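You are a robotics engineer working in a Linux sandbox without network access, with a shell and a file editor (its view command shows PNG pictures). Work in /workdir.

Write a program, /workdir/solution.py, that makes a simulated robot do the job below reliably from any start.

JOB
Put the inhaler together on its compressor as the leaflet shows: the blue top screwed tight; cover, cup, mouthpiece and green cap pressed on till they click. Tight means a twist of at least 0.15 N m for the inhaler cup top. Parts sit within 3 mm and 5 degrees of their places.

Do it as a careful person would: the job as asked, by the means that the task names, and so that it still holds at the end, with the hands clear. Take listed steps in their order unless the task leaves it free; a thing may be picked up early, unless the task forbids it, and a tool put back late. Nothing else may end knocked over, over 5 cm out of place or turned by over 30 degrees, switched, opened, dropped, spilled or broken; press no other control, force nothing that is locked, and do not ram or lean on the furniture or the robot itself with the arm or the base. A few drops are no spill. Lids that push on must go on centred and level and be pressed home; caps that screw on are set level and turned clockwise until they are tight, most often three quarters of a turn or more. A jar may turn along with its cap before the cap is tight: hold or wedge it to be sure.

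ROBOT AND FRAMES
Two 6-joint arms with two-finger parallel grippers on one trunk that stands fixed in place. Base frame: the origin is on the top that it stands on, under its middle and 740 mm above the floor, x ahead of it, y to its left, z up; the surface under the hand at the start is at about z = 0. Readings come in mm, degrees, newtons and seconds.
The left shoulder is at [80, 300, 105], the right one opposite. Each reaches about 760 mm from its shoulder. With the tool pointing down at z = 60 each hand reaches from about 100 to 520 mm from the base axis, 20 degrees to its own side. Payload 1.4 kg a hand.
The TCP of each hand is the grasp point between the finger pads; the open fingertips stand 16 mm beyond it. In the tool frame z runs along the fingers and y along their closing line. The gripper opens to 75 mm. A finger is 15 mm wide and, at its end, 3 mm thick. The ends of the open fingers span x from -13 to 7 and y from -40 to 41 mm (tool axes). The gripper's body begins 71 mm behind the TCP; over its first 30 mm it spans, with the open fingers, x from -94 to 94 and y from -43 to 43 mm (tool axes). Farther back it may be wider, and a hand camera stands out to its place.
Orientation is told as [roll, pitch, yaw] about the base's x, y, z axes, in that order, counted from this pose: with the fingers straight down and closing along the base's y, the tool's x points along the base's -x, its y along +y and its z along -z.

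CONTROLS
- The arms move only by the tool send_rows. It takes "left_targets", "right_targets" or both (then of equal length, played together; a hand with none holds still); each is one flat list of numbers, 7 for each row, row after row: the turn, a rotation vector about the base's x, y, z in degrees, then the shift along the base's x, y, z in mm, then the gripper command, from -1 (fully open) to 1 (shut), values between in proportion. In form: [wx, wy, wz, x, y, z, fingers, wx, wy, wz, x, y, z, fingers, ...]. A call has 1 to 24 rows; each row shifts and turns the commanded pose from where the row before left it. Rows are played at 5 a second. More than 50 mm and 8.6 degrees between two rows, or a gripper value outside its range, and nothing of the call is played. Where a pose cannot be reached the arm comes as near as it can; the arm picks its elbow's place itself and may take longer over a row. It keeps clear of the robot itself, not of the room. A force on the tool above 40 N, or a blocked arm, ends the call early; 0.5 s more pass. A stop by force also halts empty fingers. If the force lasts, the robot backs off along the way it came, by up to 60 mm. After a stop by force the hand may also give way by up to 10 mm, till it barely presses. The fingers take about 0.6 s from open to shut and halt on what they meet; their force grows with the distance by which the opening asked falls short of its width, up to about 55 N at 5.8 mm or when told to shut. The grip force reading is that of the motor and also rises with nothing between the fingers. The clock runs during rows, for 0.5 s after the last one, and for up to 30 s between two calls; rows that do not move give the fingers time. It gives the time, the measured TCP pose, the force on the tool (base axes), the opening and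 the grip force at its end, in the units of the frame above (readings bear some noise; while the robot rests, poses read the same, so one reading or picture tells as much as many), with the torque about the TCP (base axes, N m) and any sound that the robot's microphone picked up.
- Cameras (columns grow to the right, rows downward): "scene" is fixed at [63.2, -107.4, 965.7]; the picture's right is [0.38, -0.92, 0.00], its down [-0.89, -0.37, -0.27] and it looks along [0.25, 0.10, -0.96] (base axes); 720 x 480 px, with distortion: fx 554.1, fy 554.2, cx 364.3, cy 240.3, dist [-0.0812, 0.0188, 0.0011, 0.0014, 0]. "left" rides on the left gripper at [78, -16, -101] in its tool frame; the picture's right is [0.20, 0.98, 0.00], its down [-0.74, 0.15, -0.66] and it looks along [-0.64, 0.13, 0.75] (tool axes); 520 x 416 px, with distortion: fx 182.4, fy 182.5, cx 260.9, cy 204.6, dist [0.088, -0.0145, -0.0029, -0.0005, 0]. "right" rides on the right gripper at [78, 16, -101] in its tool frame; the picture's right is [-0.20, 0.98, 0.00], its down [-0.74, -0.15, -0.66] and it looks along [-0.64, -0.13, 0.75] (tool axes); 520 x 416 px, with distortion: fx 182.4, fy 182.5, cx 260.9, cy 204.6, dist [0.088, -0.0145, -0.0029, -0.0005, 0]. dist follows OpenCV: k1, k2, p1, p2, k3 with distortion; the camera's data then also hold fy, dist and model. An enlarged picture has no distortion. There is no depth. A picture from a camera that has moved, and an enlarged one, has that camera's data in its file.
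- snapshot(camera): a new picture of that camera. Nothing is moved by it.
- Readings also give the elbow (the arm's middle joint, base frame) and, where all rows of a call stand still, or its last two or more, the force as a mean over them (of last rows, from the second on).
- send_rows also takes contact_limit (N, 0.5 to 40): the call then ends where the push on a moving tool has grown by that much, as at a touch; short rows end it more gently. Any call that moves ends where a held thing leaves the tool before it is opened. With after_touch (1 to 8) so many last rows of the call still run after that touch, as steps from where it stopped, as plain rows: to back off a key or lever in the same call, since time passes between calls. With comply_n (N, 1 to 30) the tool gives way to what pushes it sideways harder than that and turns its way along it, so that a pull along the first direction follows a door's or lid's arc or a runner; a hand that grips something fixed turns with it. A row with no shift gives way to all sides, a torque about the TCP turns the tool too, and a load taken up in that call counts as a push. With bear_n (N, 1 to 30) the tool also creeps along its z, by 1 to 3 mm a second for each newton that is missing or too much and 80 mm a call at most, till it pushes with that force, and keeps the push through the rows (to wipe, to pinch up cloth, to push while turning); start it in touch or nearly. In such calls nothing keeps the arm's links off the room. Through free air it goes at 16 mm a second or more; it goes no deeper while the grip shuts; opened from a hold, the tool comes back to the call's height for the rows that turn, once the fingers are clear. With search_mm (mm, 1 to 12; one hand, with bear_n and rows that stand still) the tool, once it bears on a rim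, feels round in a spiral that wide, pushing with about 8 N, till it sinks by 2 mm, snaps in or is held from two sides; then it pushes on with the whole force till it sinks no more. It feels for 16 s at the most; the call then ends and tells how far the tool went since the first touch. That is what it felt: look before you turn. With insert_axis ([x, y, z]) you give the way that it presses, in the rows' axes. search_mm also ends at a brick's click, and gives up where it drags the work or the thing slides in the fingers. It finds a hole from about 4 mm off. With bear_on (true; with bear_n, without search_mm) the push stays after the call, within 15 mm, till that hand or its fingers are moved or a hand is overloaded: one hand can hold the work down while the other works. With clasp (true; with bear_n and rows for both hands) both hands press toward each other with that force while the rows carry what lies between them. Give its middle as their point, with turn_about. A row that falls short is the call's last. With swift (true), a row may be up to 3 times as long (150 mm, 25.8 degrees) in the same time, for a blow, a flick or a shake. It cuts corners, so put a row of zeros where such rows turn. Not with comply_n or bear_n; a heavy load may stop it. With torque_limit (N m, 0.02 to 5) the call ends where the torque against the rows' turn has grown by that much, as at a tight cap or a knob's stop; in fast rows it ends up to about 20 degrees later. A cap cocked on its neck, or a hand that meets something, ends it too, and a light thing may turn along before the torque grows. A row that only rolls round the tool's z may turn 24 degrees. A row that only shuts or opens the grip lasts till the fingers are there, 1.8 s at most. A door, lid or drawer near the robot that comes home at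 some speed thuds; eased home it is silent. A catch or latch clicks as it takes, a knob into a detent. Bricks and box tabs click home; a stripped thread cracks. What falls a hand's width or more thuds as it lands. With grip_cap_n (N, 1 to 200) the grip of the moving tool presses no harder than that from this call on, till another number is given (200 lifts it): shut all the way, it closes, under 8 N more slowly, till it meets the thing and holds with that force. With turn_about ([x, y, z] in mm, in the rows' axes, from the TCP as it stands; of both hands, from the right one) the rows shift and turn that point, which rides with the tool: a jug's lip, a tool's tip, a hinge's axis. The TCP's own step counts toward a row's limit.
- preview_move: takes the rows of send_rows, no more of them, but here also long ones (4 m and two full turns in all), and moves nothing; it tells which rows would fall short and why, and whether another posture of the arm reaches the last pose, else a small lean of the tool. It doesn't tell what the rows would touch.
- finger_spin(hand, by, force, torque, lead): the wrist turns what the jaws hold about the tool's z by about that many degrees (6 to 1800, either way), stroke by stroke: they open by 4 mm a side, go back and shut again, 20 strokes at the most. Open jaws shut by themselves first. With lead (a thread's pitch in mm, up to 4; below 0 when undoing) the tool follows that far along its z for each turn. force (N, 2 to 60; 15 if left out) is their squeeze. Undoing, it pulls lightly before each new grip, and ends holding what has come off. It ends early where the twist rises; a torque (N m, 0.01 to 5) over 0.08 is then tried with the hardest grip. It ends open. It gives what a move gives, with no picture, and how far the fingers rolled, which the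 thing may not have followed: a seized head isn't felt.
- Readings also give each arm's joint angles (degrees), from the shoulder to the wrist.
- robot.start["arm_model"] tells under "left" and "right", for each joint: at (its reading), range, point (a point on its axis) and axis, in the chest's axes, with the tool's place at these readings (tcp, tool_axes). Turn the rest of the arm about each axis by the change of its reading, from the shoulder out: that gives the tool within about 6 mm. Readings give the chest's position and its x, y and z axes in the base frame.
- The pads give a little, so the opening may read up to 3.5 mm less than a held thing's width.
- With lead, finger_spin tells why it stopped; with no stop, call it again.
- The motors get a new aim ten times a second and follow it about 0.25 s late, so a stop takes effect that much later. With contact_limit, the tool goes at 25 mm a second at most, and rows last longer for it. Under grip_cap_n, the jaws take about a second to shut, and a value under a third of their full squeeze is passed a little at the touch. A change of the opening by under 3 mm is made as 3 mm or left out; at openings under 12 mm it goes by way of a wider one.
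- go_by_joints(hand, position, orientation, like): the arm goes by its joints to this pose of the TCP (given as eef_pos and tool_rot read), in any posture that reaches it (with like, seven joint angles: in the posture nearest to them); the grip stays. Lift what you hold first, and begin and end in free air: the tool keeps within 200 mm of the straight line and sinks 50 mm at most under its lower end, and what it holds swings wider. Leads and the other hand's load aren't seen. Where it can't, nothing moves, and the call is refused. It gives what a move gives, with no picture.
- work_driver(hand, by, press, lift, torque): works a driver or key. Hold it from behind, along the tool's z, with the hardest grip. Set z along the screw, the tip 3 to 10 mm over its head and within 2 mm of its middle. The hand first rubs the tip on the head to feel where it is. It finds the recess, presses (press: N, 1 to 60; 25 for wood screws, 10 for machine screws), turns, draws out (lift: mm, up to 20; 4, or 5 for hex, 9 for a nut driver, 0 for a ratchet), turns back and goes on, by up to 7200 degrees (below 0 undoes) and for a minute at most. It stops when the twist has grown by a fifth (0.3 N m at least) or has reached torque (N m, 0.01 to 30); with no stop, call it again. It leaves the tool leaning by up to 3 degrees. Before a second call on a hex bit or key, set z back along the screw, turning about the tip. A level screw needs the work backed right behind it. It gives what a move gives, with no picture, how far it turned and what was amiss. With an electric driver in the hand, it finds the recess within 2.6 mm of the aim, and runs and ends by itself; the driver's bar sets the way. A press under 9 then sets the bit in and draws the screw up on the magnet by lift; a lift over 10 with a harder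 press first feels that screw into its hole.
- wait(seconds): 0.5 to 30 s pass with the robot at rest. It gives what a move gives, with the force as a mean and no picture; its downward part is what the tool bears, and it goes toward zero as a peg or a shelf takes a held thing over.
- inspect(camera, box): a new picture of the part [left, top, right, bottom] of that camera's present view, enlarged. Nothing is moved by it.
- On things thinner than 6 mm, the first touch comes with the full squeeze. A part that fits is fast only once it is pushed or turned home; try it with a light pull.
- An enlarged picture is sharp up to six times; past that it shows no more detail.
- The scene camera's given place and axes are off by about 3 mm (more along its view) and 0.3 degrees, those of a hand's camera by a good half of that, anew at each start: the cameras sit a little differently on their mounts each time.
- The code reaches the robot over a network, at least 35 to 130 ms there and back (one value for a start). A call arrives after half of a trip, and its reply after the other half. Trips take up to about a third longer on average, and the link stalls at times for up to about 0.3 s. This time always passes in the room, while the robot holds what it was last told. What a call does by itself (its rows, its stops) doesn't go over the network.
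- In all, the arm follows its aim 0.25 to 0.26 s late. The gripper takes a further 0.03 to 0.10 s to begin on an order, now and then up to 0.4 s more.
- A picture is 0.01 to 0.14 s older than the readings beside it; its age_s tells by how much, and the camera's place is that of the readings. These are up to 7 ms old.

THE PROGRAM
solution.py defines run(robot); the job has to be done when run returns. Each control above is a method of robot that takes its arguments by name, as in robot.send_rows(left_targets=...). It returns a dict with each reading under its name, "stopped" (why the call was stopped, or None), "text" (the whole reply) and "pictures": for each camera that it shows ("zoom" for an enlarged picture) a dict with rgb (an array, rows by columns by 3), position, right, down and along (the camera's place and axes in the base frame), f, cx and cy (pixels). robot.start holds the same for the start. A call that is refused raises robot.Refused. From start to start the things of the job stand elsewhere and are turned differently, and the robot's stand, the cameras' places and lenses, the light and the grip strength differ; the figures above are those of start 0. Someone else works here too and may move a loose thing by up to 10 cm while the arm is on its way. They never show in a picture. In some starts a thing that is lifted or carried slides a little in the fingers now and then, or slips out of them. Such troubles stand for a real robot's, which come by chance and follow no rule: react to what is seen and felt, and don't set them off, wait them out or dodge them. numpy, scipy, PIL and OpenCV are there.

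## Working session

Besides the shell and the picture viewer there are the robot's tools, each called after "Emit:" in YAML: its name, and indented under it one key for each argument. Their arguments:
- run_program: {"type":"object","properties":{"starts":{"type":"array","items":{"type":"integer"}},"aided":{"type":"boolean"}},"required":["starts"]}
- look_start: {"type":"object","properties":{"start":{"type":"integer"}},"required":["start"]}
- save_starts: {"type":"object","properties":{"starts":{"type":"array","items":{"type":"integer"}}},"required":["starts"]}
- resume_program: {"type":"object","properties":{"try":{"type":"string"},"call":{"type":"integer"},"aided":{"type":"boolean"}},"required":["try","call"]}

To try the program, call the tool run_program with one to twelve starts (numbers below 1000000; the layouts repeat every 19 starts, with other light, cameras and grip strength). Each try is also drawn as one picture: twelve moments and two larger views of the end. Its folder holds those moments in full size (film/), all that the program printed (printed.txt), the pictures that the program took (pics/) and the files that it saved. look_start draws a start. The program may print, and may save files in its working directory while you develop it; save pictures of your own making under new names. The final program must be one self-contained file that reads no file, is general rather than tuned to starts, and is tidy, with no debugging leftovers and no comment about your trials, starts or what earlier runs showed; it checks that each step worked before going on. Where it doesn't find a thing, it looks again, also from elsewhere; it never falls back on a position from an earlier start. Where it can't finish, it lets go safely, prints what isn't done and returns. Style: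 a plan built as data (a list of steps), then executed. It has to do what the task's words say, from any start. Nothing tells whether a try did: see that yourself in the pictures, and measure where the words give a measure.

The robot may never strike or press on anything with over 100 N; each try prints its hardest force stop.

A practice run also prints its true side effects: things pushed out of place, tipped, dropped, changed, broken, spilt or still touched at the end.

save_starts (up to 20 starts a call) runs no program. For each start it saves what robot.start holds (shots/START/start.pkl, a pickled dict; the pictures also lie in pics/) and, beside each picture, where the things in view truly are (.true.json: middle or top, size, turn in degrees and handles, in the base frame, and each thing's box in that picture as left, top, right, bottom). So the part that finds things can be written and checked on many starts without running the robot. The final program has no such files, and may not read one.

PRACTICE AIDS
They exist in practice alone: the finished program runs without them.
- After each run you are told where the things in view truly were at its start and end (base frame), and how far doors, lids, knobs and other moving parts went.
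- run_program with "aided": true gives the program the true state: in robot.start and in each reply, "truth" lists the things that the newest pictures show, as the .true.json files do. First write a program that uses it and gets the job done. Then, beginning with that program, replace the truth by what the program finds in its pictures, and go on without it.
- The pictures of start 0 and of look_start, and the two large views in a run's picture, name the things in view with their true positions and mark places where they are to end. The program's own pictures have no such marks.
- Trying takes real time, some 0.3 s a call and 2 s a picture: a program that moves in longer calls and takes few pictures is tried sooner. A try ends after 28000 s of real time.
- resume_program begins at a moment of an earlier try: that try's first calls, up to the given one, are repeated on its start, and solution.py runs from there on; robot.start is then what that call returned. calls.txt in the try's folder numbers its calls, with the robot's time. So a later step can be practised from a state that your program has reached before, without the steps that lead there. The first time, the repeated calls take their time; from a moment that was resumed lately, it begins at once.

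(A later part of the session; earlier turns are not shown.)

```bash
cd /workdir && ls && wc -l src/*.py solution.py && cat build.sh
```

```text
ba_small.pkl
build.sh
pics
runs
shots
solution.py
src
start0
tools
worlds
   166 src/arm.py
   107 src/debug.py
    18 src/e1.py
    31 src/e2.py
    26 src/e3.py
    23 src/e4.py
    37 src/e5.py
    20 src/e6.py
    34 src/exp_common.py
   209 src/eyes.py
   192 src/find.py
   182 src/geo.py
   291 src/job.py
   168 src/models.py
   220 src/plan.py
   440 src/vision.py
    24 src/x1.py
    44 src/x2.py
  1975 solution.py
  4207 total
#!/bin/bash
# build.sh [extra pieces]
cd /workdir/src; cat geo.py vision.py models.py arm.py find.py plan.py eyes.py job.py $(for f in "$@"; do echo $f.py; done) > ../solution.py; cd ..; python -c "import ast;ast.parse(open('solution.py').read())"; wc -l solution.py
```

```bash
cd /workdir && cat src/job.py
```

```text
# ---------------------------------------------------------------- the steps

Held = namedtuple("Held", "name grip width hold")
LOOKOUTS = ((70, 12, (290, 340, 140)), (0, 15, (290, 290, 150)), (-35, 20, (260, 170, 160)), (-80, 25, (320, 170, 170)))
TRIES, TIGHT = 6, 0.3


class Job:
    def __init__(self, robot):
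        self.rig, self.world = Rig(robot), World()
        self.eyes, self.arms = Eyes(self.rig, self.world), list(self.rig.arms.values())
        self.fastened = set()

    # moving about and searching

    def parkings(self, arm):
        """The posture out of the way that hides least from the scene camera, and one that shows the rest."""
        postures = [np.r_[swivel, PARKED[arm.hand][1:]] for swivel in range(-110, 1, 5)]
        eye = self.eyes.lenses["scene"].eye
        hidden = np.array([robot_screen(arm.hand, q)[0].hides(eye, WORK_AREA) for q in postures])
        best = np.argmin(hidden.mean(1) + [abs(q[0] + 70) / 8000 for q in postures])
        return postures[best], postures[np.argmin((hidden * (0.1 + hidden[best])).sum(1))]

    def travel(self, arm, goal):
        arm.go(route(self.world, arm, goal), pace=1.1 if arm.held else 1.4)

    def park(self, arm, choice=0):
        goal = self.parkings(arm)[choice]
        if np.abs(arm.q - goal).max() > 5:
            self.travel(arm, goal)

    def get_ready(self):
        for arm in self.arms:
            arm.take_aim()
            arm.go([arm.joints_at(shifted(arm.tool, (-60, 0, 20))), self.parkings(arm)[0]], pace=1.4)

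    def vantages(self):
        """Cameras to look from, each brought into place as it is asked for."""
        for choice in (0, 1):
            for arm in self.arms:
                self.park(arm, choice)
            yield "scene"
        for arm in self.arms:
            s = SIDE[arm.hand]
            for yaw, lean, (x, y, z) in LOOKOUTS:
                q = arm.joints_at(pose(tool_axes(yaw * s, lean), (x, y * s, z)))
                if np.min(clearance(self.world, arm, q[None], arm.width)) > 20:
                    self.travel(arm, q)
                    yield arm.hand
            self.park(arm)

    def search(self, *names):
        def missing():
            return [name for name in names if name not in self.world.places or name in self.world.doubted]

        if missing():
            for camera in self.vantages():
                self.eyes.survey(camera, missing())
                if not missing():
                    return
            raise Setback("not found: " + ", ".join(missing()))

    # handling a part

    def reach_for(self, arm, tool, width):
        self.park(self.rig.arms[OTHER[arm.hand]])
        arm.width = min(75.0, width)
        self.travel(arm, arm.joints_at(backed(tool, STANDOFF)))

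    def take(self, name):
        """Pick a part up in a way that brings it nearer to its seat."""
        part, world = PARTS[name], self.world
        for _ in range(4):
            self.search(name)
            move, was = plan_move(world, self.arms, name), world.places[name]
            arm = move.arm
            self.reach_for(arm, move.pick, move.width + part.play + 12)
            if self.eyes.check_part(arm, name) and np.all(np.less(gap(was, world.places[name]), (10, 10))):
                break
        else:
            raise Setback(f"the {name} keeps eluding the hand")
        pick = world.places[name] @ inv(was) @ move.pick
        arm.width = move.width + part.play
        arm.go(arm.line(backed(pick, STANDOFF * 0.6), pick), pace=0.6)
        arm.trim(np.zeros(3), pick[:3, 3], 0.8)
        grip = pose((inv(move.pick) @ was)[:3, :3], (inv(arm.tool) @ world.places.pop(name))[:3, 3])
        world.handled.add(name)
        arm.held = Held(name, grip, move.width, move.hold)
        arm.fingers(0.0, part.squeeze)
        arm.check_hold()
        arm.go(arm.line(shifted(arm.tool, UP * 25)), pace=0.7)
        self.eyes.check_grip(arm)
        return move

    def let_go(self, arm):
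        """Open the fingers and draw the hand back."""
        held, arm.held = arm.held, None
        self.world.put(held.name, arm.tool @ held.grip)
        arm.fingers(held.width + PARTS[held.name].play)
        arm.go(arm.line(backed(arm.tool, STANDOFF)), pace=0.7)

    def set_down(self, arm, goal):
        self.travel(arm, arm.joints_at(shifted(goal @ inv(arm.held.grip), UP * 25)))
        self.eyes.get_bearings(arm)
        self.eyes.check_grip(arm)
        arm.follow(arm.line(shifted(goal @ inv(arm.held.grip), -UP * 1.5)), pace=0.4)
        self.let_go(arm)

    def bring(self, name):
        """Take a part, by way of the table if need be, and hold it high over its seat."""
        for _ in range(4):
            move = plan_move(self.world, self.arms, name) if any(arm.held for arm in self.arms) else self.take(name)
            if move.final:
                self.travel(move.arm, move.arm.joints_at(
                    shifted(move.goal @ inv(move.arm.held.grip), UP * (PARTS[name].sink + HOVER))))
                return move.arm, move.goal
            self.set_down(move.arm, move.goal)
        raise Setback(f"no good hold on the {name}")

    def line_up(self, arm, goal):
        """Hold the part just over a place on the compressor. Gives the tool's pose that brings it there."""
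        name, part = arm.held.name, PARTS[arm.held.name]
        for height in (5.0, 3.5, 3.0, 3.0, 3.0):
            self.eyes.sight_seat(arm, name)
            tool, held = goal @ inv(arm.held.grip), arm.tool @ arm.held.grip
            miss = held[:3, 3] - goal[:3, 3]
            if np.linalg.norm(miss[:2]) < 0.7 and miss[2] < part.sink + 7 and gap(held, goal)[1] < 1.6:
                break
            arm.go(arm.line(shifted(tool, UP * (part.sink + height))), pace=0.5)
            arm.trim(arm.held.grip[:3, 3], goal[:3, 3], 0.4)
        return tool

    def insert(self, name):
        """Bring a part and lower it onto what takes it. Where it lands on a rim, lift it and try a little aside."""
        part = PARTS[name]
        arm, goal = self.bring(name)
        ahead = unit((goal[:3, 3] - apply(arm.tool, self.eyes.mounts[arm.hand][:3, 3])) * (1, 1, 0))
        for aside in np.array([(0, 0), (0, 0), (1, 0), (-1, 0), (0, 1), (0, -1)]) @ [ahead, np.cross(UP, ahead)] * 1.5:
            tool = self.line_up(arm, shifted(goal, aside))
            arm.follow(arm.line(shifted(tool, UP * part.rise * 0.3)), pace=0.3)
            if (arm.tool @ arm.held.grip)[2, 3] - goal[2, 3] < part.rise + 3.0:
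                return arm, tool
            arm.follow(arm.line(shifted(tool, UP * (part.sink + 4))), pace=0.5)
        raise Setback(f"the {name} doesn't go onto its seat")

    # the three ways to fit a part

    def set_in(self, name):
        arm, _ = self.insert(name)
        self.fastened.add(name)
        self.let_go(arm)
        self.eyes.check_seat(arm, name)

    def press_on(self, name):
        heard = self.rig.clicks
        arm, tool = self.insert(name)
        eased, lead = arm.aim, lead_for(arm.hand, arm.joints_at(tool), -UP, apply(tool, arm.held.grip[:3, 3]))
        try:
            for force in range(6, 31, 3):
                if self.rig.clicks == heard:
                    arm.play(np.linspace(arm.aim, eased + lead * force, 4)[[1, 2, 3, 3]])
            arm.play(np.linspace(arm.aim, eased, 6)[[1, 2, 3, 4, 5, 5]])
        finally:
            if self.rig.clicks > heard:
                self.fastened.add(name)
                self.let_go(arm)
        if arm.held:
            raise Setback(f"the {name} doesn't click")
        self.eyes.check_seat(arm, name)

    def stroke(self, arm, first, axis, sweep, push=0.0):
        """Turn the tool clockwise about an upright axis. Gives the twist that it meets at the end."""
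        way = arm.joints_at(np.array([turned(first, -UP * a, axis) for a in np.arange(0, sweep + 1, 7.5)]))
        way = way[:np.argmax(np.r_[joint_room(way) < 1, True])]
        if len(way) > 1:
            arm.follow(way[1:], pace=1.2, lead=lead_for(arm.hand, way[-1], -UP * push))
        twist = arm.read("ft_torque") + np.cross(arm.tool[:3, 3] - axis, arm.read("contact_force")) / 1000
        return twist[2], way

    def screw_on(self, name):
        """Start the thread, then turn stroke by stroke. The light grip slips before anything else can give."""
        part, world = PARTS[name], self.world
        seat = world.seat(name)
        if not self.sits(name, part.rise + 3):
            arm, tool = self.insert(name)
            try:
                self.stroke(arm, shifted(tool, UP * part.rise * 0.3), seat[:3, 3], part.stroke, push=2.0)
            finally:
                self.let_go(arm)
            self.eyes.check_seat(arm, name)
        for squeeze in (11.0, 11.0, 16.0, 22.0):
            if not self.sits(name, part.rise + 3):
                raise Setback(f"the {name} sits askew")
            rise = max(0.0, world.places[name][2, 3] - seat[2, 3])
            arm, first, sweep = plan_strokes(world, self.arms, name, part.bands[0])
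            width = 2 * part.bands[0][0] + part.play
            self.reach_for(arm, shifted(first, UP * rise), width + 6)
            self.eyes.check_seat(arm, name)
            arm.width = width
            arm.go(arm.line(shifted(first, UP * rise)), pace=0.7)
            for _ in range(int(rise / PITCH * 360 / sweep) + 2):
                arm.fingers(0.0, squeeze)
                rise = max(0.0, rise - PITCH * sweep / 360)
                twist, way = self.stroke(arm, shifted(first, UP * rise), seat[:3, 3], sweep)
                arm.fingers(width)
                if twist > TIGHT:
                    break
                arm.go(way[-2::-1], pace=1.5)
            arm.go(arm.line(backed(arm.tool, STANDOFF)), pace=0.7)
            self.eyes.check_seat(arm, name)
            if twist > TIGHT and self.sits(name):
                self.fastened.add(name)
                return

    # checking and trying again

    def sits(self, name, high=2.8):
        """Whether a part was last seen on its seat, and no higher than this."""
        if name not in self.world.places:
            return False
        T, seat = self.world.places[name], self.world.seat(name)
        off = T[:3, 3] - seat[:3, 3]
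        return np.linalg.norm(off[:2]) < 3 and off[2] < high and angle(T[:3, 2], UP) < 7

    def recover(self, name):
        """Get the hands clear after a setback; a part that is still held stays in the hand."""
        for arm in self.arms:
            with contextlib.suppress(Setback):
                if arm.held:
                    arm.check_hold()
            with contextlib.suppress(Setback):
                if not arm.held:
                    arm.fingers(max(arm.width, arm.read("opening") + 10, 30))
                if np.min(clearance(self.world, arm, arm.q[None], arm.width)) < 25:
                    arm.go(arm.line(shifted(arm.tool, UP * 30) if arm.held else backed(arm.tool, 30)), pace=0.6)

    def carry_out(self, name, action):
        """One step of the plan: do it, check it, and try again after a setback."""
        for _ in range(TRIES):
            try:
                self.search("compressor", *([] if any(arm.held for arm in self.arms) else [name]))
                if not (self.sits(name) and (name in self.fastened or action is Job.set_in)):
                    self.fastened.discard(name)
                    action(self, name)
                    if not (self.sits(name) and name in self.fastened):
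                        raise Setback(f"the {name} isn't home")
                self.world.fitted.append(name)
                self.world.put(name, self.world.seat(name))
                return
            except Setback as setback:
                print(f"{name}: {setback}; trying again")
                self.recover(name)
        raise Setback(f"the {name} could not be fitted")

    def stand_down(self):
        """Put away what is still held and get both hands clear."""
        for arm in self.arms:
            with contextlib.suppress(Setback):
                if arm.held:
                    move = plan_move(self.world, self.arms, arm.held.name, set_aside=True)
                    self.set_down(arm, move.goal)
            with contextlib.suppress(Setback):
                self.park(arm)


PLAN = [
    ("filter", Job.set_in),
    ("cover", Job.press_on),
    ("cup", Job.press_on),
    ("cone", Job.set_in),
    ("top", Job.screw_on),
    ("mouthpiece", Job.press_on),
    ("cap", Job.press_on),
]


def run(robot):
    job = Job(robot)
    try:
        job.get_ready()
        with contextlib.suppress(Setback):
            job.search("compressor", *PARTS)
        for name, action in PLAN:
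            job.carry_out(name, action)
    except Setback as setback:
        print(f"Stopped: {setback}.")
    job.stand_down()
    left = [name for name, _ in PLAN if name not in job.world.fitted]
    print("Not fitted: " + ", ".join(left) if left else "The inhaler is put together.")
```

```bash
cd /workdir && cat src/eyes.py
```

```text
# ---------------------------------------------------------------- looking

FOUND = 0.45
FINDING_ORDER = ("cone", "cap", "top", "filter", "mouthpiece", "cover", "cup")
WORK_AREA = corners(range(125, 500, 25), range(-425, 426, 25), (20, 70))


def robot_screen(hand, q, width=75.0):
    T, joints, _ = chain(hand, q)
    middles = np.vstack([hand_middles(hand, T, width), LINK_BALLS[:, :6] @ joints, FOOT[hand], FOOT[hand] - 60 * UP])
    return Balls(np.column_stack([middles, np.r_[HAND_BALLS[hand][:, 3], LINK_BALLS[:, 6], 50, 45]])), np.eye(4)


def around(point, reach):
    return point + corners(*[(-reach, reach)] * 3)


def nearest_turn(P, like):
    """A round part's pose, turned about its own axis to be most like another."""
    return pose(swing(like[:3, 2], P[:3, 2]) @ like[:3, :3], P[:3, 3])


class Eyes:
    """Takes pictures, and from them keeps the world and the arms' errors up to date."""

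    def __init__(self, rig, world):
        self.rig, self.world = rig, world
        self.lenses = {camera: View(pic) for camera, pic in rig.robot.start["pictures"].items()}
        self.casts = {camera: np.zeros(3, np.float32) for camera in self.lenses}
        self.mounts = {hand: inv(arm.told) @ self.lenses[hand].told for hand, arm in rig.arms.items()}

    def view(self, camera, points=None):
        """A new picture, enlarged on some points if they are given."""
        lens = self.place(camera, self.lenses[camera])
        view = View(self.rig.picture(camera, None if points is None else lens.box(points)), self.casts[camera])
        if camera in SIDE:
            self.rig.arms[camera].told = view.told @ inv(self.mounts[camera])
        return self.place(camera, view)

    def place(self, camera, view):
        """Give a view its best known pose, and the parts of the robot that stand before it."""
        arms = self.rig.arms
        view.T = arms[camera].tool @ self.mounts[camera] if camera in arms else self.lenses[camera].T
        view.screens = [(hand_shape(arm.read("opening")), arm.tool) for arm in arms.values()]
        view.screens += [robot_screen(hand, arm.q, arm.read("opening")) for hand, arm in arms.items() if hand != camera]
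        return view

    def obstacles(self, skip=()):
        """What may hide an edge: the things that stand about, and those in the hands."""
        held = [(SHAPES[arm.held.name], arm.tool @ arm.held.grip) for arm in self.rig.arms.values()
                if arm.held and arm.held.name not in skip]
        return self.world.things(skip=(*skip, "board", "leaflet", "plates")) + held

    def balance(self, camera, view):
        cast = colour_cast(view, self.world)
        self.casts[camera] = self.casts[camera] + cast
        view.features -= cast

    def correct(self, arm, items, others, pivot, noise, sign=-1.0):
        """Learn an arm's error from things that its camera sees (sign -1), or that it holds (sign 1)."""
        rates = np.vstack([joint_rates(arm.hand, arm.q, pivot), np.eye(3, 6)]).T
        sight = np.r_[unit(pivot - items[0][0].eye), 0, 0, 0]
        noise = np.diag(np.repeat(noise, 3)) ** 2 + np.outer(sight, sight) * (0.005 * math.dist(pivot, items[0][0].eye)) ** 2
        spread = rates @ arm.doubt @ rates.T + noise
        sizes, ways = np.linalg.eigh(spread)
        result = fit(items, (ways * np.sqrt(sizes)).T, pivot, others, searches=3)
        if result.support < 0.4 or result.count < 25:
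            return False
        gain = arm.doubt @ rates.T @ np.linalg.inv(spread)
        arm.error = arm.error + sign * gain @ np.r_[apply(result.move, pivot) - pivot, turn_of(result.move[:3, :3])]
        arm.doubt = arm.doubt - gain @ (spread - result.spread) @ gain.T
        return True

    def get_bearings(self, arm):
        """A wide picture from the hand, set right by the things in it."""
        world, view = self.world, self.view(arm.hand)
        loose = [name for name in ("board", *PARTS) if name in world.places and name not in (*world.fitted, "cup")]
        items = [(view, SHAPES[name], world.places[name], 1.0 if name == "board" else 0.5) for name in loose]
        items += assembly_items([view], world, world.places["compressor"]) if "compressor" in world.places else []
        others = self.obstacles(skip=(*loose, "compressor", *world.fitted))
        for _ in range(2):
            if self.correct(arm, items, others, apply(arm.tool, (0, 0, STANDOFF)), (1.2, 0.3)):
                break
            arm.doubt = arm.doubt + 3 * DRIFT
        self.balance(arm.hand, self.place(arm.hand, view))
        return view

    def sight_assembly(self, arm, name, points):
        """Set an arm right by the compressor, with a close picture of some points. Gives that picture."""
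        world = self.world
        views = [self.get_bearings(arm), self.view(arm.hand, points())]
        if arm.held:
            self.check_grip(arm, views[1])
        items = assembly_items(views, world, world.places["compressor"])
        pivot = world.seat(name)[:3, 3] + UP * PARTS[name].sink
        if not self.correct(arm, items, self.obstacles(skip=("compressor", *world.fitted)), pivot, (0.2, 0.2)):
            world.doubted.add("compressor")
            raise Setback("the compressor isn't where it was")
        return self.place(arm.hand, views[1])

    def overview(self, points):
        """The scene camera's picture of the compressor and some points, set right by the compressor; or None."""
        T = self.world.places["compressor"]
        view = self.view("scene", np.vstack([apply(T, corners((-88, 88), (-58, 58), [DECK])), points]))
        result = fit(assembly_items([view], self.world, T), motions_of(np.diag([2, 2, 0.3]), [UP]), T[:3, 3],
                     self.obstacles(skip=("compressor", *self.world.fitted)))
        view.T = inv(result.move) @ view.T
        return view if result.support > 0.55 and result.count > 40 else None

    def sight_seat(self, arm, name):
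        """Bring the known places of a held part and of its seat into agreement with the pictures."""
        def held():
            return apply(arm.tool @ arm.held.grip, PARTS[name].points)

        self.sight_assembly(arm, name, lambda: np.vstack([held(), around(self.world.seat(name)[:3, 3], 18)]))
        view = self.overview(held())
        if view and view.sees(held()).mean() > 0.5:
            T = arm.tool @ arm.held.grip
            self.correct(arm, [(view, SHAPES[name], T, 1.0)], self.obstacles(skip=(name,)), T[:3, 3], (0.6, 0.8), 1.0)

    def check_grip(self, arm, view=None):
        """See how the part sits between the fingers."""
        name, part = arm.held.name, PARTS[arm.held.name]
        arm.check_hold()
        view = view or self.view(arm.hand, apply(arm.tool @ arm.held.grip, part.points * 1.3))
        tool = arm.tool
        T, (x, y, z) = tool @ arm.held.grip, tool[:3, :3].T
        turns = [x * 1.2, y * 6.0, z * 1.2] + ([] if part.round else [T[:3, 2] * 4.0])
        result = fit([(view, part.shape, T, 1.0)], motions_of([x * 2.5, y * 1.2, z * 2.5], turns), tool[:3, 3],
                     self.obstacles(skip=(name,)))
        if result.support > 0.3:
            arm.held = arm.held._replace(grip=inv(tool) @ result.move @ T)

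    def check_part(self, arm, name):
        """Look closely at a part that the hand is about to take; False if it isn't where it was."""
        self.get_bearings(arm)
        part, T = PARTS[name], self.world.places[name]
        spot = apply(T, part.shape.centre)
        sighting = recognise(self.view(arm.hand, around(spot, part.shape.radius)), self.world, name, spot, [T], 20.0)
        if sighting.score < FOUND:
            del self.world.places[name]
            return False
        self.world.put(name, nearest_turn(sighting.T, T) if part.round else sighting.T)
        return True

    def find_on_seat(self, view, name):
        """Look for a part on its seat or just above it."""
        part, seat, best = PARTS[name], self.world.seat(name), Sighting(None, 0.3)
        motions = motions_of(np.diag([1.2, 1.2, 2.5]), list(np.eye(3)[:2] * 3.0) + ([] if part.round else [UP * 4.0]))
        for rise in np.arange(0, part.sink + 1, 5.0):
            T = shifted(seat, UP * rise)
            result = fit([(view, part.shape, T, 1.0)], motions, T[:3, 3], self.obstacles(skip=(name,)))
            score = result.support * min(1.0, result.count / 20) - 0.003 * rise
            best = max(best, Sighting(result.move @ T, score), key=lambda s: s.score)
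        return best

    def check_seat(self, arm, name):
        """Look how a part that has been let go sits on the compressor."""
        points = apply(self.world.seat(name), PARTS[name].points)
        view = self.sight_assembly(arm, name, lambda: np.vstack([points - UP * 12, points + UP * 12]))
        sighting = self.find_on_seat(view, name)
        if sighting.T is None:
            self.world.places.pop(name, None)
            raise Setback(f"the {name} isn't on its seat")
        self.world.put(name, sighting.T)

    def survey(self, camera, names):
        """Look for things from where a camera stands."""
        world, arm = self.world, self.rig.arms.get(camera)
        wide = self.get_bearings(arm) if arm and "board" in world.places else self.view(camera)
        if "board" not in world.places:
            found = find_board(wide)
            if not found:
                return
            world.put("board", found[0])
            self.lenses[camera].T = wide.T = found[1] @ wide.T
            self.balance(camera, wide)
        if "compressor" in names:
            self.find_compressor(camera, wide)
        if "compressor" in world.places:
            if "leaflet" not in world.places:
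                world.put("leaflet", find_leaflet(wide, world))
            for name in [name for name in FINDING_ORDER if name in names]:
                self.find_part(camera, wide, name)

    def find_compressor(self, camera, wide):
        guesses = compressor_guesses(wide) + [T for name, T in self.world.places.items() if name == "compressor"]
        view = self.view(camera, apply(guesses[0], corners((-110, 110), (-80, 80), (0, 90))))
        fits = [fit(assembly_items([view], self.world, T), motions_of(np.diag([4, 4, 0.5]), [UP * 3]), T[:3, 3])
                for T in guesses]
        most = max(result.count for result in fits) + 1
        score, k = max((result.support * min(1.0, 0.3 + result.count / most), k) for k, result in enumerate(fits))
        T = levelled(fits[k].move @ guesses[k])
        if score > 0.5 and view.sees(apply(T, corners((SOCKET, SPIGOT), (-10, 10), [DECK + 5]))).all():
            self.world.put("compressor", T)

    def find_part(self, camera, wide, name):
        world, best = self.world, Sighting(None, FOUND)
        for height in (20.0, DECK + 12) if name in world.handled else (20.0,):
            for spot in part_spots(wide, world, name, height):
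                if best.score < 0.58:
                    best = max(best, recognise(self.view(camera, around(spot, 42)), world, name, spot), key=lambda s: s.score)
        if name in world.handled and best.score < 0.58:
            view = self.view(camera, around(world.seat(name)[:3, 3] + UP * 20, 42))
            best = max(best, self.find_on_seat(view, name), key=lambda s: s.score)
        if best.T is not None:
            world.put(name, best.T)
```

```bash
cd /workdir && cat src/arm.py src/models.py
```

```text
# ---------------------------------------------------------------- the arms

class Setback(Exception):
    """A move or a step did not go as planned."""


class Rig:
    """The robot with its latest readings and what it has heard."""

    def __init__(self, robot):
        self.robot, self.readings, self.clicks = robot, dict(robot.start), 0
        self.arms = {hand: Arm(self, hand) for hand in SIDE}

    def call(self, control, **arguments):
        reply = getattr(self.robot, control)(**arguments)
        self.readings.update(reply)
        for hand, arm in self.arms.items():
            if f"{hand}_eef_pos" in reply:
                arm.update()
        self.clicks += any(sound in str(reply.get("heard")) for sound in ("snap", "click"))
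        return reply

    def picture(self, camera, box=None):
        if box is None:
            reply = self.call("snapshot", camera=camera)
        else:
            reply = self.call("inspect", camera=camera, box=[float(b) for b in box])
        return next(iter(reply["pictures"].values()))


class Arm:
    """One arm. It is aimed past its goal by the slack that friction leaves in each joint.

    error holds what pictures have taught about it: an offset for each joint's reading and a shift.
    """

    def __init__(self, rig, hand):
        self.rig, self.hand = rig, hand
        self.update()
        self.aim, self.width, self.held = self.q, 75.0, None
        self.slack, self.droop = np.array([0.38, 0.7, 0.85, 0.85, 0.5, 0.5]), np.array([0, 0.1, 0.1, 0.1, 0, 0])
        self.error, self.doubt = np.zeros(9), np.diag([0.8, 0.6, 0.8, 1.5, 1.5, 2.5, 4.0, 4.0, 2.0]) ** 2

    def read(self, name):
        return self.rig.readings[f"{self.hand}_{name}"]

    def update(self):
        turning = Rotation.from_euler("xyz", self.read("tool_rot"), degrees=True).as_matrix()
        self.told = pose(turning @ TOOL_DOWN, self.read("eef_pos"))

    @property
    def q(self):
        return joints_for(self.hand, self.told)

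    @property
    def tool(self):
        return self.tool_at(self.q)

    def tool_at(self, q):
        return shifted(chain(self.hand, q + self.error[:6])[0], self.error[6:])

    def joints_at(self, T):
        return joints_for(self.hand, shifted(T, -self.error[6:])) - self.error[:6]

    def take_aim(self):
        """Make the commanded pose known again, after the start or a stop."""
        q = np.clip(self.q, JOINT_LOW, JOINT_HIGH)
        T = chain(self.hand, q)[0]
        angles = Rotation.from_matrix(T[:3, :3] @ TOOL_DOWN).as_euler("xyz", degrees=True)
        try:
            self.rig.call("go_by_joints", hand=self.hand, position=T[:3, 3].tolist(), orientation=angles.tolist())
        except self.rig.robot.Refused:
            pass
        self.aim = q

    def play(self, aims, last_width=None, **options):
        """Send the joints' aims, one row each, or more where the step is too long for one."""
        aims = np.vstack([self.aim, np.clip(aims, JOINT_LOW, JOINT_HIGH)])
        rows = []
        for a, b in zip(aims, aims[1:]):
            far, wide = gap(*chain(self.hand, [a, b])[0])
            tools = chain(self.hand, np.linspace(a, b, 2 + int(max(far / 44.0, wide / 7.6))))[0]
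            rows += [np.r_[turn_of(B[:3, :3] @ A[:3, :3].T), B[:3, 3] - A[:3, 3], 1.0 - self.width / 37.5]
                     for A, B in zip(tools, tools[1:])]
        if last_width is not None:
            self.width = last_width
            rows += [np.r_[np.zeros(6), 1.0 - last_width / 37.5]] * 2
        for k in range(0, len(rows), 24):
            targets = {f"{self.hand}_targets": np.ravel(rows[k:k + 24]).tolist()}
            stopped = self.rig.call("send_rows", **targets, **options)["stopped"]
            if stopped:
                self.take_aim()
                raise Setback(f"the {self.hand} arm stopped: {stopped}")
        self.aim = aims[-1]

    def follow(self, corners, pace=1.0, lead=0.0):
        """Go through joint postures, easing in and out."""
        path = np.vstack([self.q, corners])
        path = np.vstack([np.linspace(a, b, 6)[:-1] for a, b in zip(path, path[1:])] + [path[-1]])
        tools = chain(self.hand, path)[0]
        length = np.r_[0, np.cumsum([max(np.divide(gap(A, B), (26.0, 4.5))) + 1e-9 for A, B in zip(tools, tools[1:])])]
        s = np.linspace(0, 1, int(length[-1] / pace + 2 * math.sqrt(length[-1] / pace)) + 3)
        s = (s + s * s * (3 - 2 * s)) / 2
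        goals = np.column_stack([np.interp(s * length[-1], length, joint) for joint in path.T])
        ways, stuck = [np.zeros(6)], goals[0]
        for goal in goals[1:]:
            moved = np.abs(goal - stuck) > 0.06
            ways.append(np.where(moved, np.sign(goal - stuck), ways[-1]))
            stuck = np.where(moved, goal, stuck)
        aims = goals + np.array(ways) * self.slack - self.droop + np.outer(s, np.broadcast_to(lead, 6))
        self.doubt = self.doubt + DRIFT * min(1.0, 0.015 + length[-1] / 16)
        self.play(np.vstack([aims[1:], aims[-1], aims[-1]]))
        return ways[-1] * (np.abs(goals[-1] - goals[-3]) > 0.15)

    def go(self, corners, pace=1.0):
        """Follow a way through free air and learn the joints' slack from where they come to rest."""
        way = self.follow(corners, pace)
        miss = self.q - np.atleast_2d(corners)[-1]
        if np.abs(miss).max() > 3.5:
            self.take_aim()
            raise Setback(f"the {self.hand} arm fell short")
        miss = np.clip(miss, -0.6, 0.6)
        self.slack, self.droop = self.slack - 0.1 * miss * way, self.droop + 0.1 * miss * np.abs(way)

    def line(self, *tools):
        """Joint postures along straight lines through these tool poses."""
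        tools = [self.tool, *tools]
        way = self.joints_at(np.array([blend(A, B, s) for A, B in zip(tools, tools[1:]) for s in (1 / 3, 2 / 3, 1)]))
        if joint_room(way).min() < -1.5:
            raise Setback(f"out of the {self.hand} arm's reach")
        return way

    def trim(self, point, goal, within):
        """Bring a point of the tool over a goal with small kicks of the wrist."""
        for _ in range(5):
            miss = (goal - apply(self.tool, point))[:2]
            if np.linalg.norm(miss) < within:
                break
            q = self.q
            rates = joint_rates(self.hand, q, apply(self.told, point))[3:5, :2].T
            step = np.zeros(6)
            step[3:5] = np.clip(np.linalg.solve(rates.T @ rates + 0.1 * np.eye(2), rates.T @ miss), -1.0, 1.0)
            kick = np.sign(step) * (np.abs(step) > 0.07) * self.slack
            self.play(q + step - self.droop + np.outer([1.7, 0.5, 0.5], kick))

    def check_hold(self):
        """Make sure by the fingers' opening that the part is still between them."""
        held = self.held
        if not -4.5 < self.read("opening") - held.width < 2.5:
            self.held = None
            raise Setback(f"the {held.name} isn't in the hand")

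    def fingers(self, width, force=None):
        """Open or shut the fingers and wait till they stand still."""
        self.play([self.q - self.droop], min(width, 75.0), **({} if force is None else {"grip_cap_n": force}))
        for _ in range(4 if force else 0):
            before = self.read("opening")
            self.play([self.aim])
            if abs(self.read("opening") - before) < 0.3:
                break


DRIFT = np.diag([0.25, 0.25, 0.3, 0.7, 0.9, 1.4, 1.5, 1.5, 1.5]) ** 2
PARKED = {hand: joints_for(hand, pose(tool_axes(70 * s, 10), (130, 490 * s, 150))) for hand, s in SIDE.items()}


# ---------------------------------------------------------------- the things of the job (mm)

MAT, WHITE = np.array([-0.23, -0.34, 0.1, 0.12]), np.array([0.0, 0.0, 0.08, 0.11])
PALE_BLUE = np.array([-0.13, -0.16, 0.07, 0.08])
BOARD_TOP, DECK, SOCKET, SPIGOT = 8.0, 75.6, -45.8, 39.9
BOARD_HALF, MAT_HALF = np.array([265.0, 135.0]), np.array([260.0, 130.0])
PITCH = 3.0
PEG = np.array([161.0, 65.0, 0.0])


def corners(*spans):
    return np.array(list(itertools.product(*spans)), float)


def board_shape():
    (x, y), z = MAT_HALF, BOARD_TOP
    lines = [line for s in (1, -1) for line in (((12 - x, s * y, z), (x - 12, s * y, z), (0, s, 0), BRIGHTER_OUT),
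                                                ((s * x, 12 - y, z), (s * x, y - 12, z), (s, 0, 0), BRIGHTER_OUT))]
    return Group([Hull(corners(*np.outer(BOARD_HALF, (-1, 1)), (0, z - 0.3))), Print(UP, lines, spacing=2.0)])


def compressor_shape():
    body = Block((-84.8, -54.8, 10.8), (84.8, 54.8, DECK), 9.0)
    spigot = Lathe([(0, -1, -1), (3.8, -1, -1), (3.8, 0), (3.8, 11.4, 0), (2.0, 13.3, 0), (0, 13.3)])
    socket = Lathe([(0, -1, -1), (15, -1, -1), (15, 0), (15, 8.5), (14, 9.8), (11, 9.8), (10, 8.5), (10, 0), (0, 0)])
    disc = Print(UP, circles=[(np.array([SPIGOT, 0, DECK]), 21.9, CREASE)])
    return Group([body, disc, (spigot, pose(p=(SPIGOT, 0, DECK))), (socket, pose(p=(SOCKET, 0, DECK)))])


def mouthpiece_shape(colour):
    body = Lathe([(0, 16), (11.4, 16, -1), (11.4, 0), (14.45, 0), (14.45, 38), (11, 38), (11, 45.7), (8.3, 45.7),
                  (8.3, 20, -1), (0, 20)])
    spout = Lathe([(0, 9, -1), (9.05, 9, -1), (9.05, 13, 0), (9, 24.8, 0), (7.05, 40.6, 0), (7.05, 48.5), (7.9, 48.5),
                   (7.9, 51.5), (5.9, 51.5), (5.9, 30, -1), (0, 30)])
    placing = pose(axes(spin(1, -18.0)[:, 0], (0, 1, 0)) @ np.diag([1.3, 1, 1]), (0, 0, 22.5))
    return Group([body, (spout, placing)], colour)


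def hand_shape(width):
    """The fingers and the gripper's body, in the tool's frame."""
    sections = ((-5, 6, 16, 2.5), (-19, 7, 0, 5), (-36, 7, -20, 10), (-72, 7, -48, 30), (-95, 7, -56, 30))
    fingers = [Hull([(x, s * (width / 2 + t), z) for back, front, z, thick in pair for x in (back, front)
                     for t in (0, thick)]) for s in (1, -1) for pair in (sections[:3], sections[2:])]
    return Group(fingers + [Hull(corners((-95, 11), (-70, 70), (-54, -90))), Hull(corners((-75, -12), (-32, 32), (-90, -190)))])


def hand_balls(hand):
    """Spheres that fill the shut fingers, the gripper's body and its camera: middle, radius, finger (1, -1 or 0)."""
    rows = ((14.5, 1.5, (5.5, 0.5, -4.5)), (9, 2, (5, -3, -10)), (2, 2.8, (4.5, -5, -14.5)), (-7, 3.7, (3.5, -9, -21)),
            (-18, 5.5, (1.5, -14, -29)), (-31, 9, (-1, -21, -40)), (-46, 14, (-5, -32, -58)), (-58, 12, (-84,)))
    balls = [(x, s * r, z, r, s) for z, r, xs in rows for x in xs for s in (1, -1)]
    balls += [(x, y, -74, 19, 0) for x in (-5, -42, -79) for y in (-33, 0, 33)]
    balls += [(-44, 0, z, 33, 0) for z in (-105, -135, -165)]
    balls += [(x, -SIDE[hand] * x / 5, -112, 11, 0) for x in (5, 25, 45, 65)] + [(88, -SIDE[hand] * 17, -105, 20, 0)]
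    return np.array(balls, float)


HAND_BALLS = {hand: hand_balls(hand) for hand in SIDE}
FINGERTIPS = 30  # so many of the spheres come first
LINK_BALLS = np.array([np.r_[np.eye(6)[k] * (1 - s) + np.eye(6)[k + 1] * s, radius]
                       for k, radius, count in ((1, 46, 6), (2, 46, 6), (3, 40, 2)) for s in np.arange(count) / count])


def hand_middles(hand, T, width):
    """Where the hand's spheres lie, for one or many tool poses and openings."""
    balls = HAND_BALLS[hand]
    local = balls[:, :3] + np.multiply.outer(np.divide(width, 2), np.outer(balls[:, 4], (0, 1, 0)))
    return local @ np.swapaxes(T[..., :3, :3], -1, -2) + T[..., None, :3, 3]


class Part:
    """A loose part: its shape, where the fingers can hold it and how it sits on the compressor.

    bands: (radius, from, to) of its straight walls; seat: its pose on the compressor; sink: how far it goes down
    after it meets what takes it; squeeze: the grip (N); rests: (turn, height, likelihood) of its ways to lie.
    """

    def __init__(self, shape, bands, seat, sink, squeeze, rests, clicks=False, play=14.0, length=0.0, stroke=0, rise=1.0):
        self.shape, self.bands, self.seat, self.sink, self.squeeze = shape, bands, seat, sink, squeeze
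        self.round, self.clicks, self.play = isinstance(shape, Lathe), clicks, play
        self.length, self.stroke, self.rise = length, stroke, rise
        self.points = np.unique(np.vstack(shape.pieces).round(1), axis=0)
        self.rests = [(R, -(self.points @ R[2]).min(), likely) for R, likely in rests]


def on_deck(x, height, yaw=0.0):
    return pose(spin(2, yaw), (x, 0, DECK + height))


def rests_of(steady, *others):
    return [(spin(1, tilt), 1.0 if tilt in steady else 0.0) for tilt in (*steady, *others)]


PARTS = {
    "filter": Part(Lathe([(0, 0), (8.2, 0), (9.3, 1.3), (9.3, 20.7), (8.2, 22), (0, 22)], np.array([0.08, 0.53, 0.1, 0.17])),
                   [(9.3, 1.5, 20.5)], on_deck(SOCKET, 0), 10.0, 8.0, rests_of((0, 90)), length=22.0),
    "cover": Part(Lathe([(0, 23), (15.5, 23, -1), (15.5, 0), (18.5, 0), (18.5, 22.7), (16.5, 25.9), (0, 25.9)],
                        np.array([-0.035, -0.055, 0.07, 0.1])),
                  [(18.5, 0, 22.5)], on_deck(SOCKET, 0), 10.0, 25.0, rests_of((0,), 90, 180), clicks=True),
    "cup": Part(Lathe([(0, 0), (16.7, 0), (18.9, 2), (18.9, 38), (17.2, 38, 0), (17.2, 47, 0), (16.5, 48), (15.5, 48),
                       (15.5, 20, -1), (0, 20)], np.array([-0.07, -0.08, 0.11, 0.17]), clear=True),
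                [(18.9, 2, 38)], on_deck(SPIGOT, 0), 13.0, 25.0, rests_of((0, 90), 180), clicks=True, play=22.0),
    "cone": Part(Lathe([(0, 0), (12.7, 0), (12.7, 1, 0), (7.6, 8.2), (7.45, 21, 0), (6, 28.3, 0), (6, 44.7), (5.1, 46), (0, 46)],
                       np.array([0.58, 0.87, 0.25, 0.3])),
                 [(6.0, 29, 44.5)], on_deck(SPIGOT, 16.4), 32.0, 12.0, rests_of((0,), 98.5)),
    "top": Part(Lathe([(0, 12), (18.5, 12, -1), (18.5, 0), (21.8, 0), (21.8, 14), (14.4, 22), (14.4, 26), (11.35, 26), (11.35, 40.4),
                       (10.3, 42.1), (8.8, 42.1), (8.8, 20, -1), (0, 20)], np.array([-0.62, -0.64, 0.27, 0.24])),
                [(21.8, 0, 14), (11.35, 26, 40.4)], on_deck(SPIGOT, 39.4), 9.5, 25.0, rests_of((0,), 90, 110.5, 180), stroke=75, rise=9.0),
    "mouthpiece": Part(mouthpiece_shape(np.array([0.01, 0.02, 0.08, 0.12])),
                       [(14.45, 0, 38), (11.0, 38, 45.7)], on_deck(SPIGOT, 65.4, -90), 16.0, 25.0,
                       [(np.eye(3), 1.0)] + [(spin(1, 90) @ spin(2, s * 85.3), 1.0) for s in (1, -1)], clicks=True, play=10.0, length=45.7),
    "cap": Part(Lathe([(0, 10), (11.3, 10, -1), (11.3, 0), (14.4, 0), (14.4, 10.8), (13.1, 13.2), (0, 13.2)],
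                      np.array([-0.7, 0.07, 0.3, 0.22])),
                [(14.4, 0, 10.8)], on_deck(SPIGOT, 103.4), 8.0, 25.0, rests_of((0,), 90, 180), clicks=True),
}
SHAPES = {
    "board": board_shape(),
    "peg": Lathe([(0, 8, -1), (10, 8, -1), (10, 21, -1), (0, 21)]),
    "plates": Group([Hull(corners((20, 100), (200 * s, 400 * s), (0, 10))) for s in (1, -1)]),
    "compressor": compressor_shape(),
    "leaflet": Hull([(x, y, z) for x in (-230, 230) for y, z in ((-2, 0), (120, 268), (195, 0), (195, 268))]),
    **{name: part.shape for name, part in PARTS.items()},
}


class World:
    """Where the things are believed to be. Parts that are fitted follow the compressor."""

    def __init__(self):
        self.places, self.fitted, self.handled, self.doubted = {"plates": np.eye(4)}, [], set(), set()

    def put(self, name, T):
        self.places[name] = T
        self.doubted.discard(name)
        if name == "board":
            self.places["peg"] = T @ pose(p=PEG)
        if name == "compressor":
            self.places.update({part: self.seat(part) for part in self.fitted})

    def seat(self, name):
        return self.places["compressor"] @ PARTS[name].seat

    def things(self, skip=()):
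        return [(SHAPES[name], T) for name, T in self.places.items() if name not in skip]

    def inside_board(self, point):
        """How far a point lies within the board's outline."""
        return (BOARD_HALF - np.abs(apply(inv(self.places["board"]), point)[..., :2])).min(-1)

    def off_board(self, point):
        """The way from a point out over the board's nearest edge."""
        local = apply(inv(self.places["board"]), point)[:2]
        k = np.argmin(BOARD_HALF - np.abs(local))
        return self.places["board"][:3, k] * np.sign(local[k])

    def level(self, point):
        """The height of what lies under a point."""
        return DECK if point[2] > DECK else BOARD_TOP * np.clip(0.75 + self.inside_board(point) / 20.0, 0, 1)

    def room(self, points, skip=()):
        """Distance from each point to the table and the things on it."""
        room = points[..., 2].copy()
        for shape, T in self.things(skip):
            near = np.sum((points - apply(T, shape.centre)) ** 2, -1) < (shape.radius + 65.0) ** 2
            room[near] = np.minimum(room[near], shape.depth(apply(inv(T), points[near])))
        return room
```

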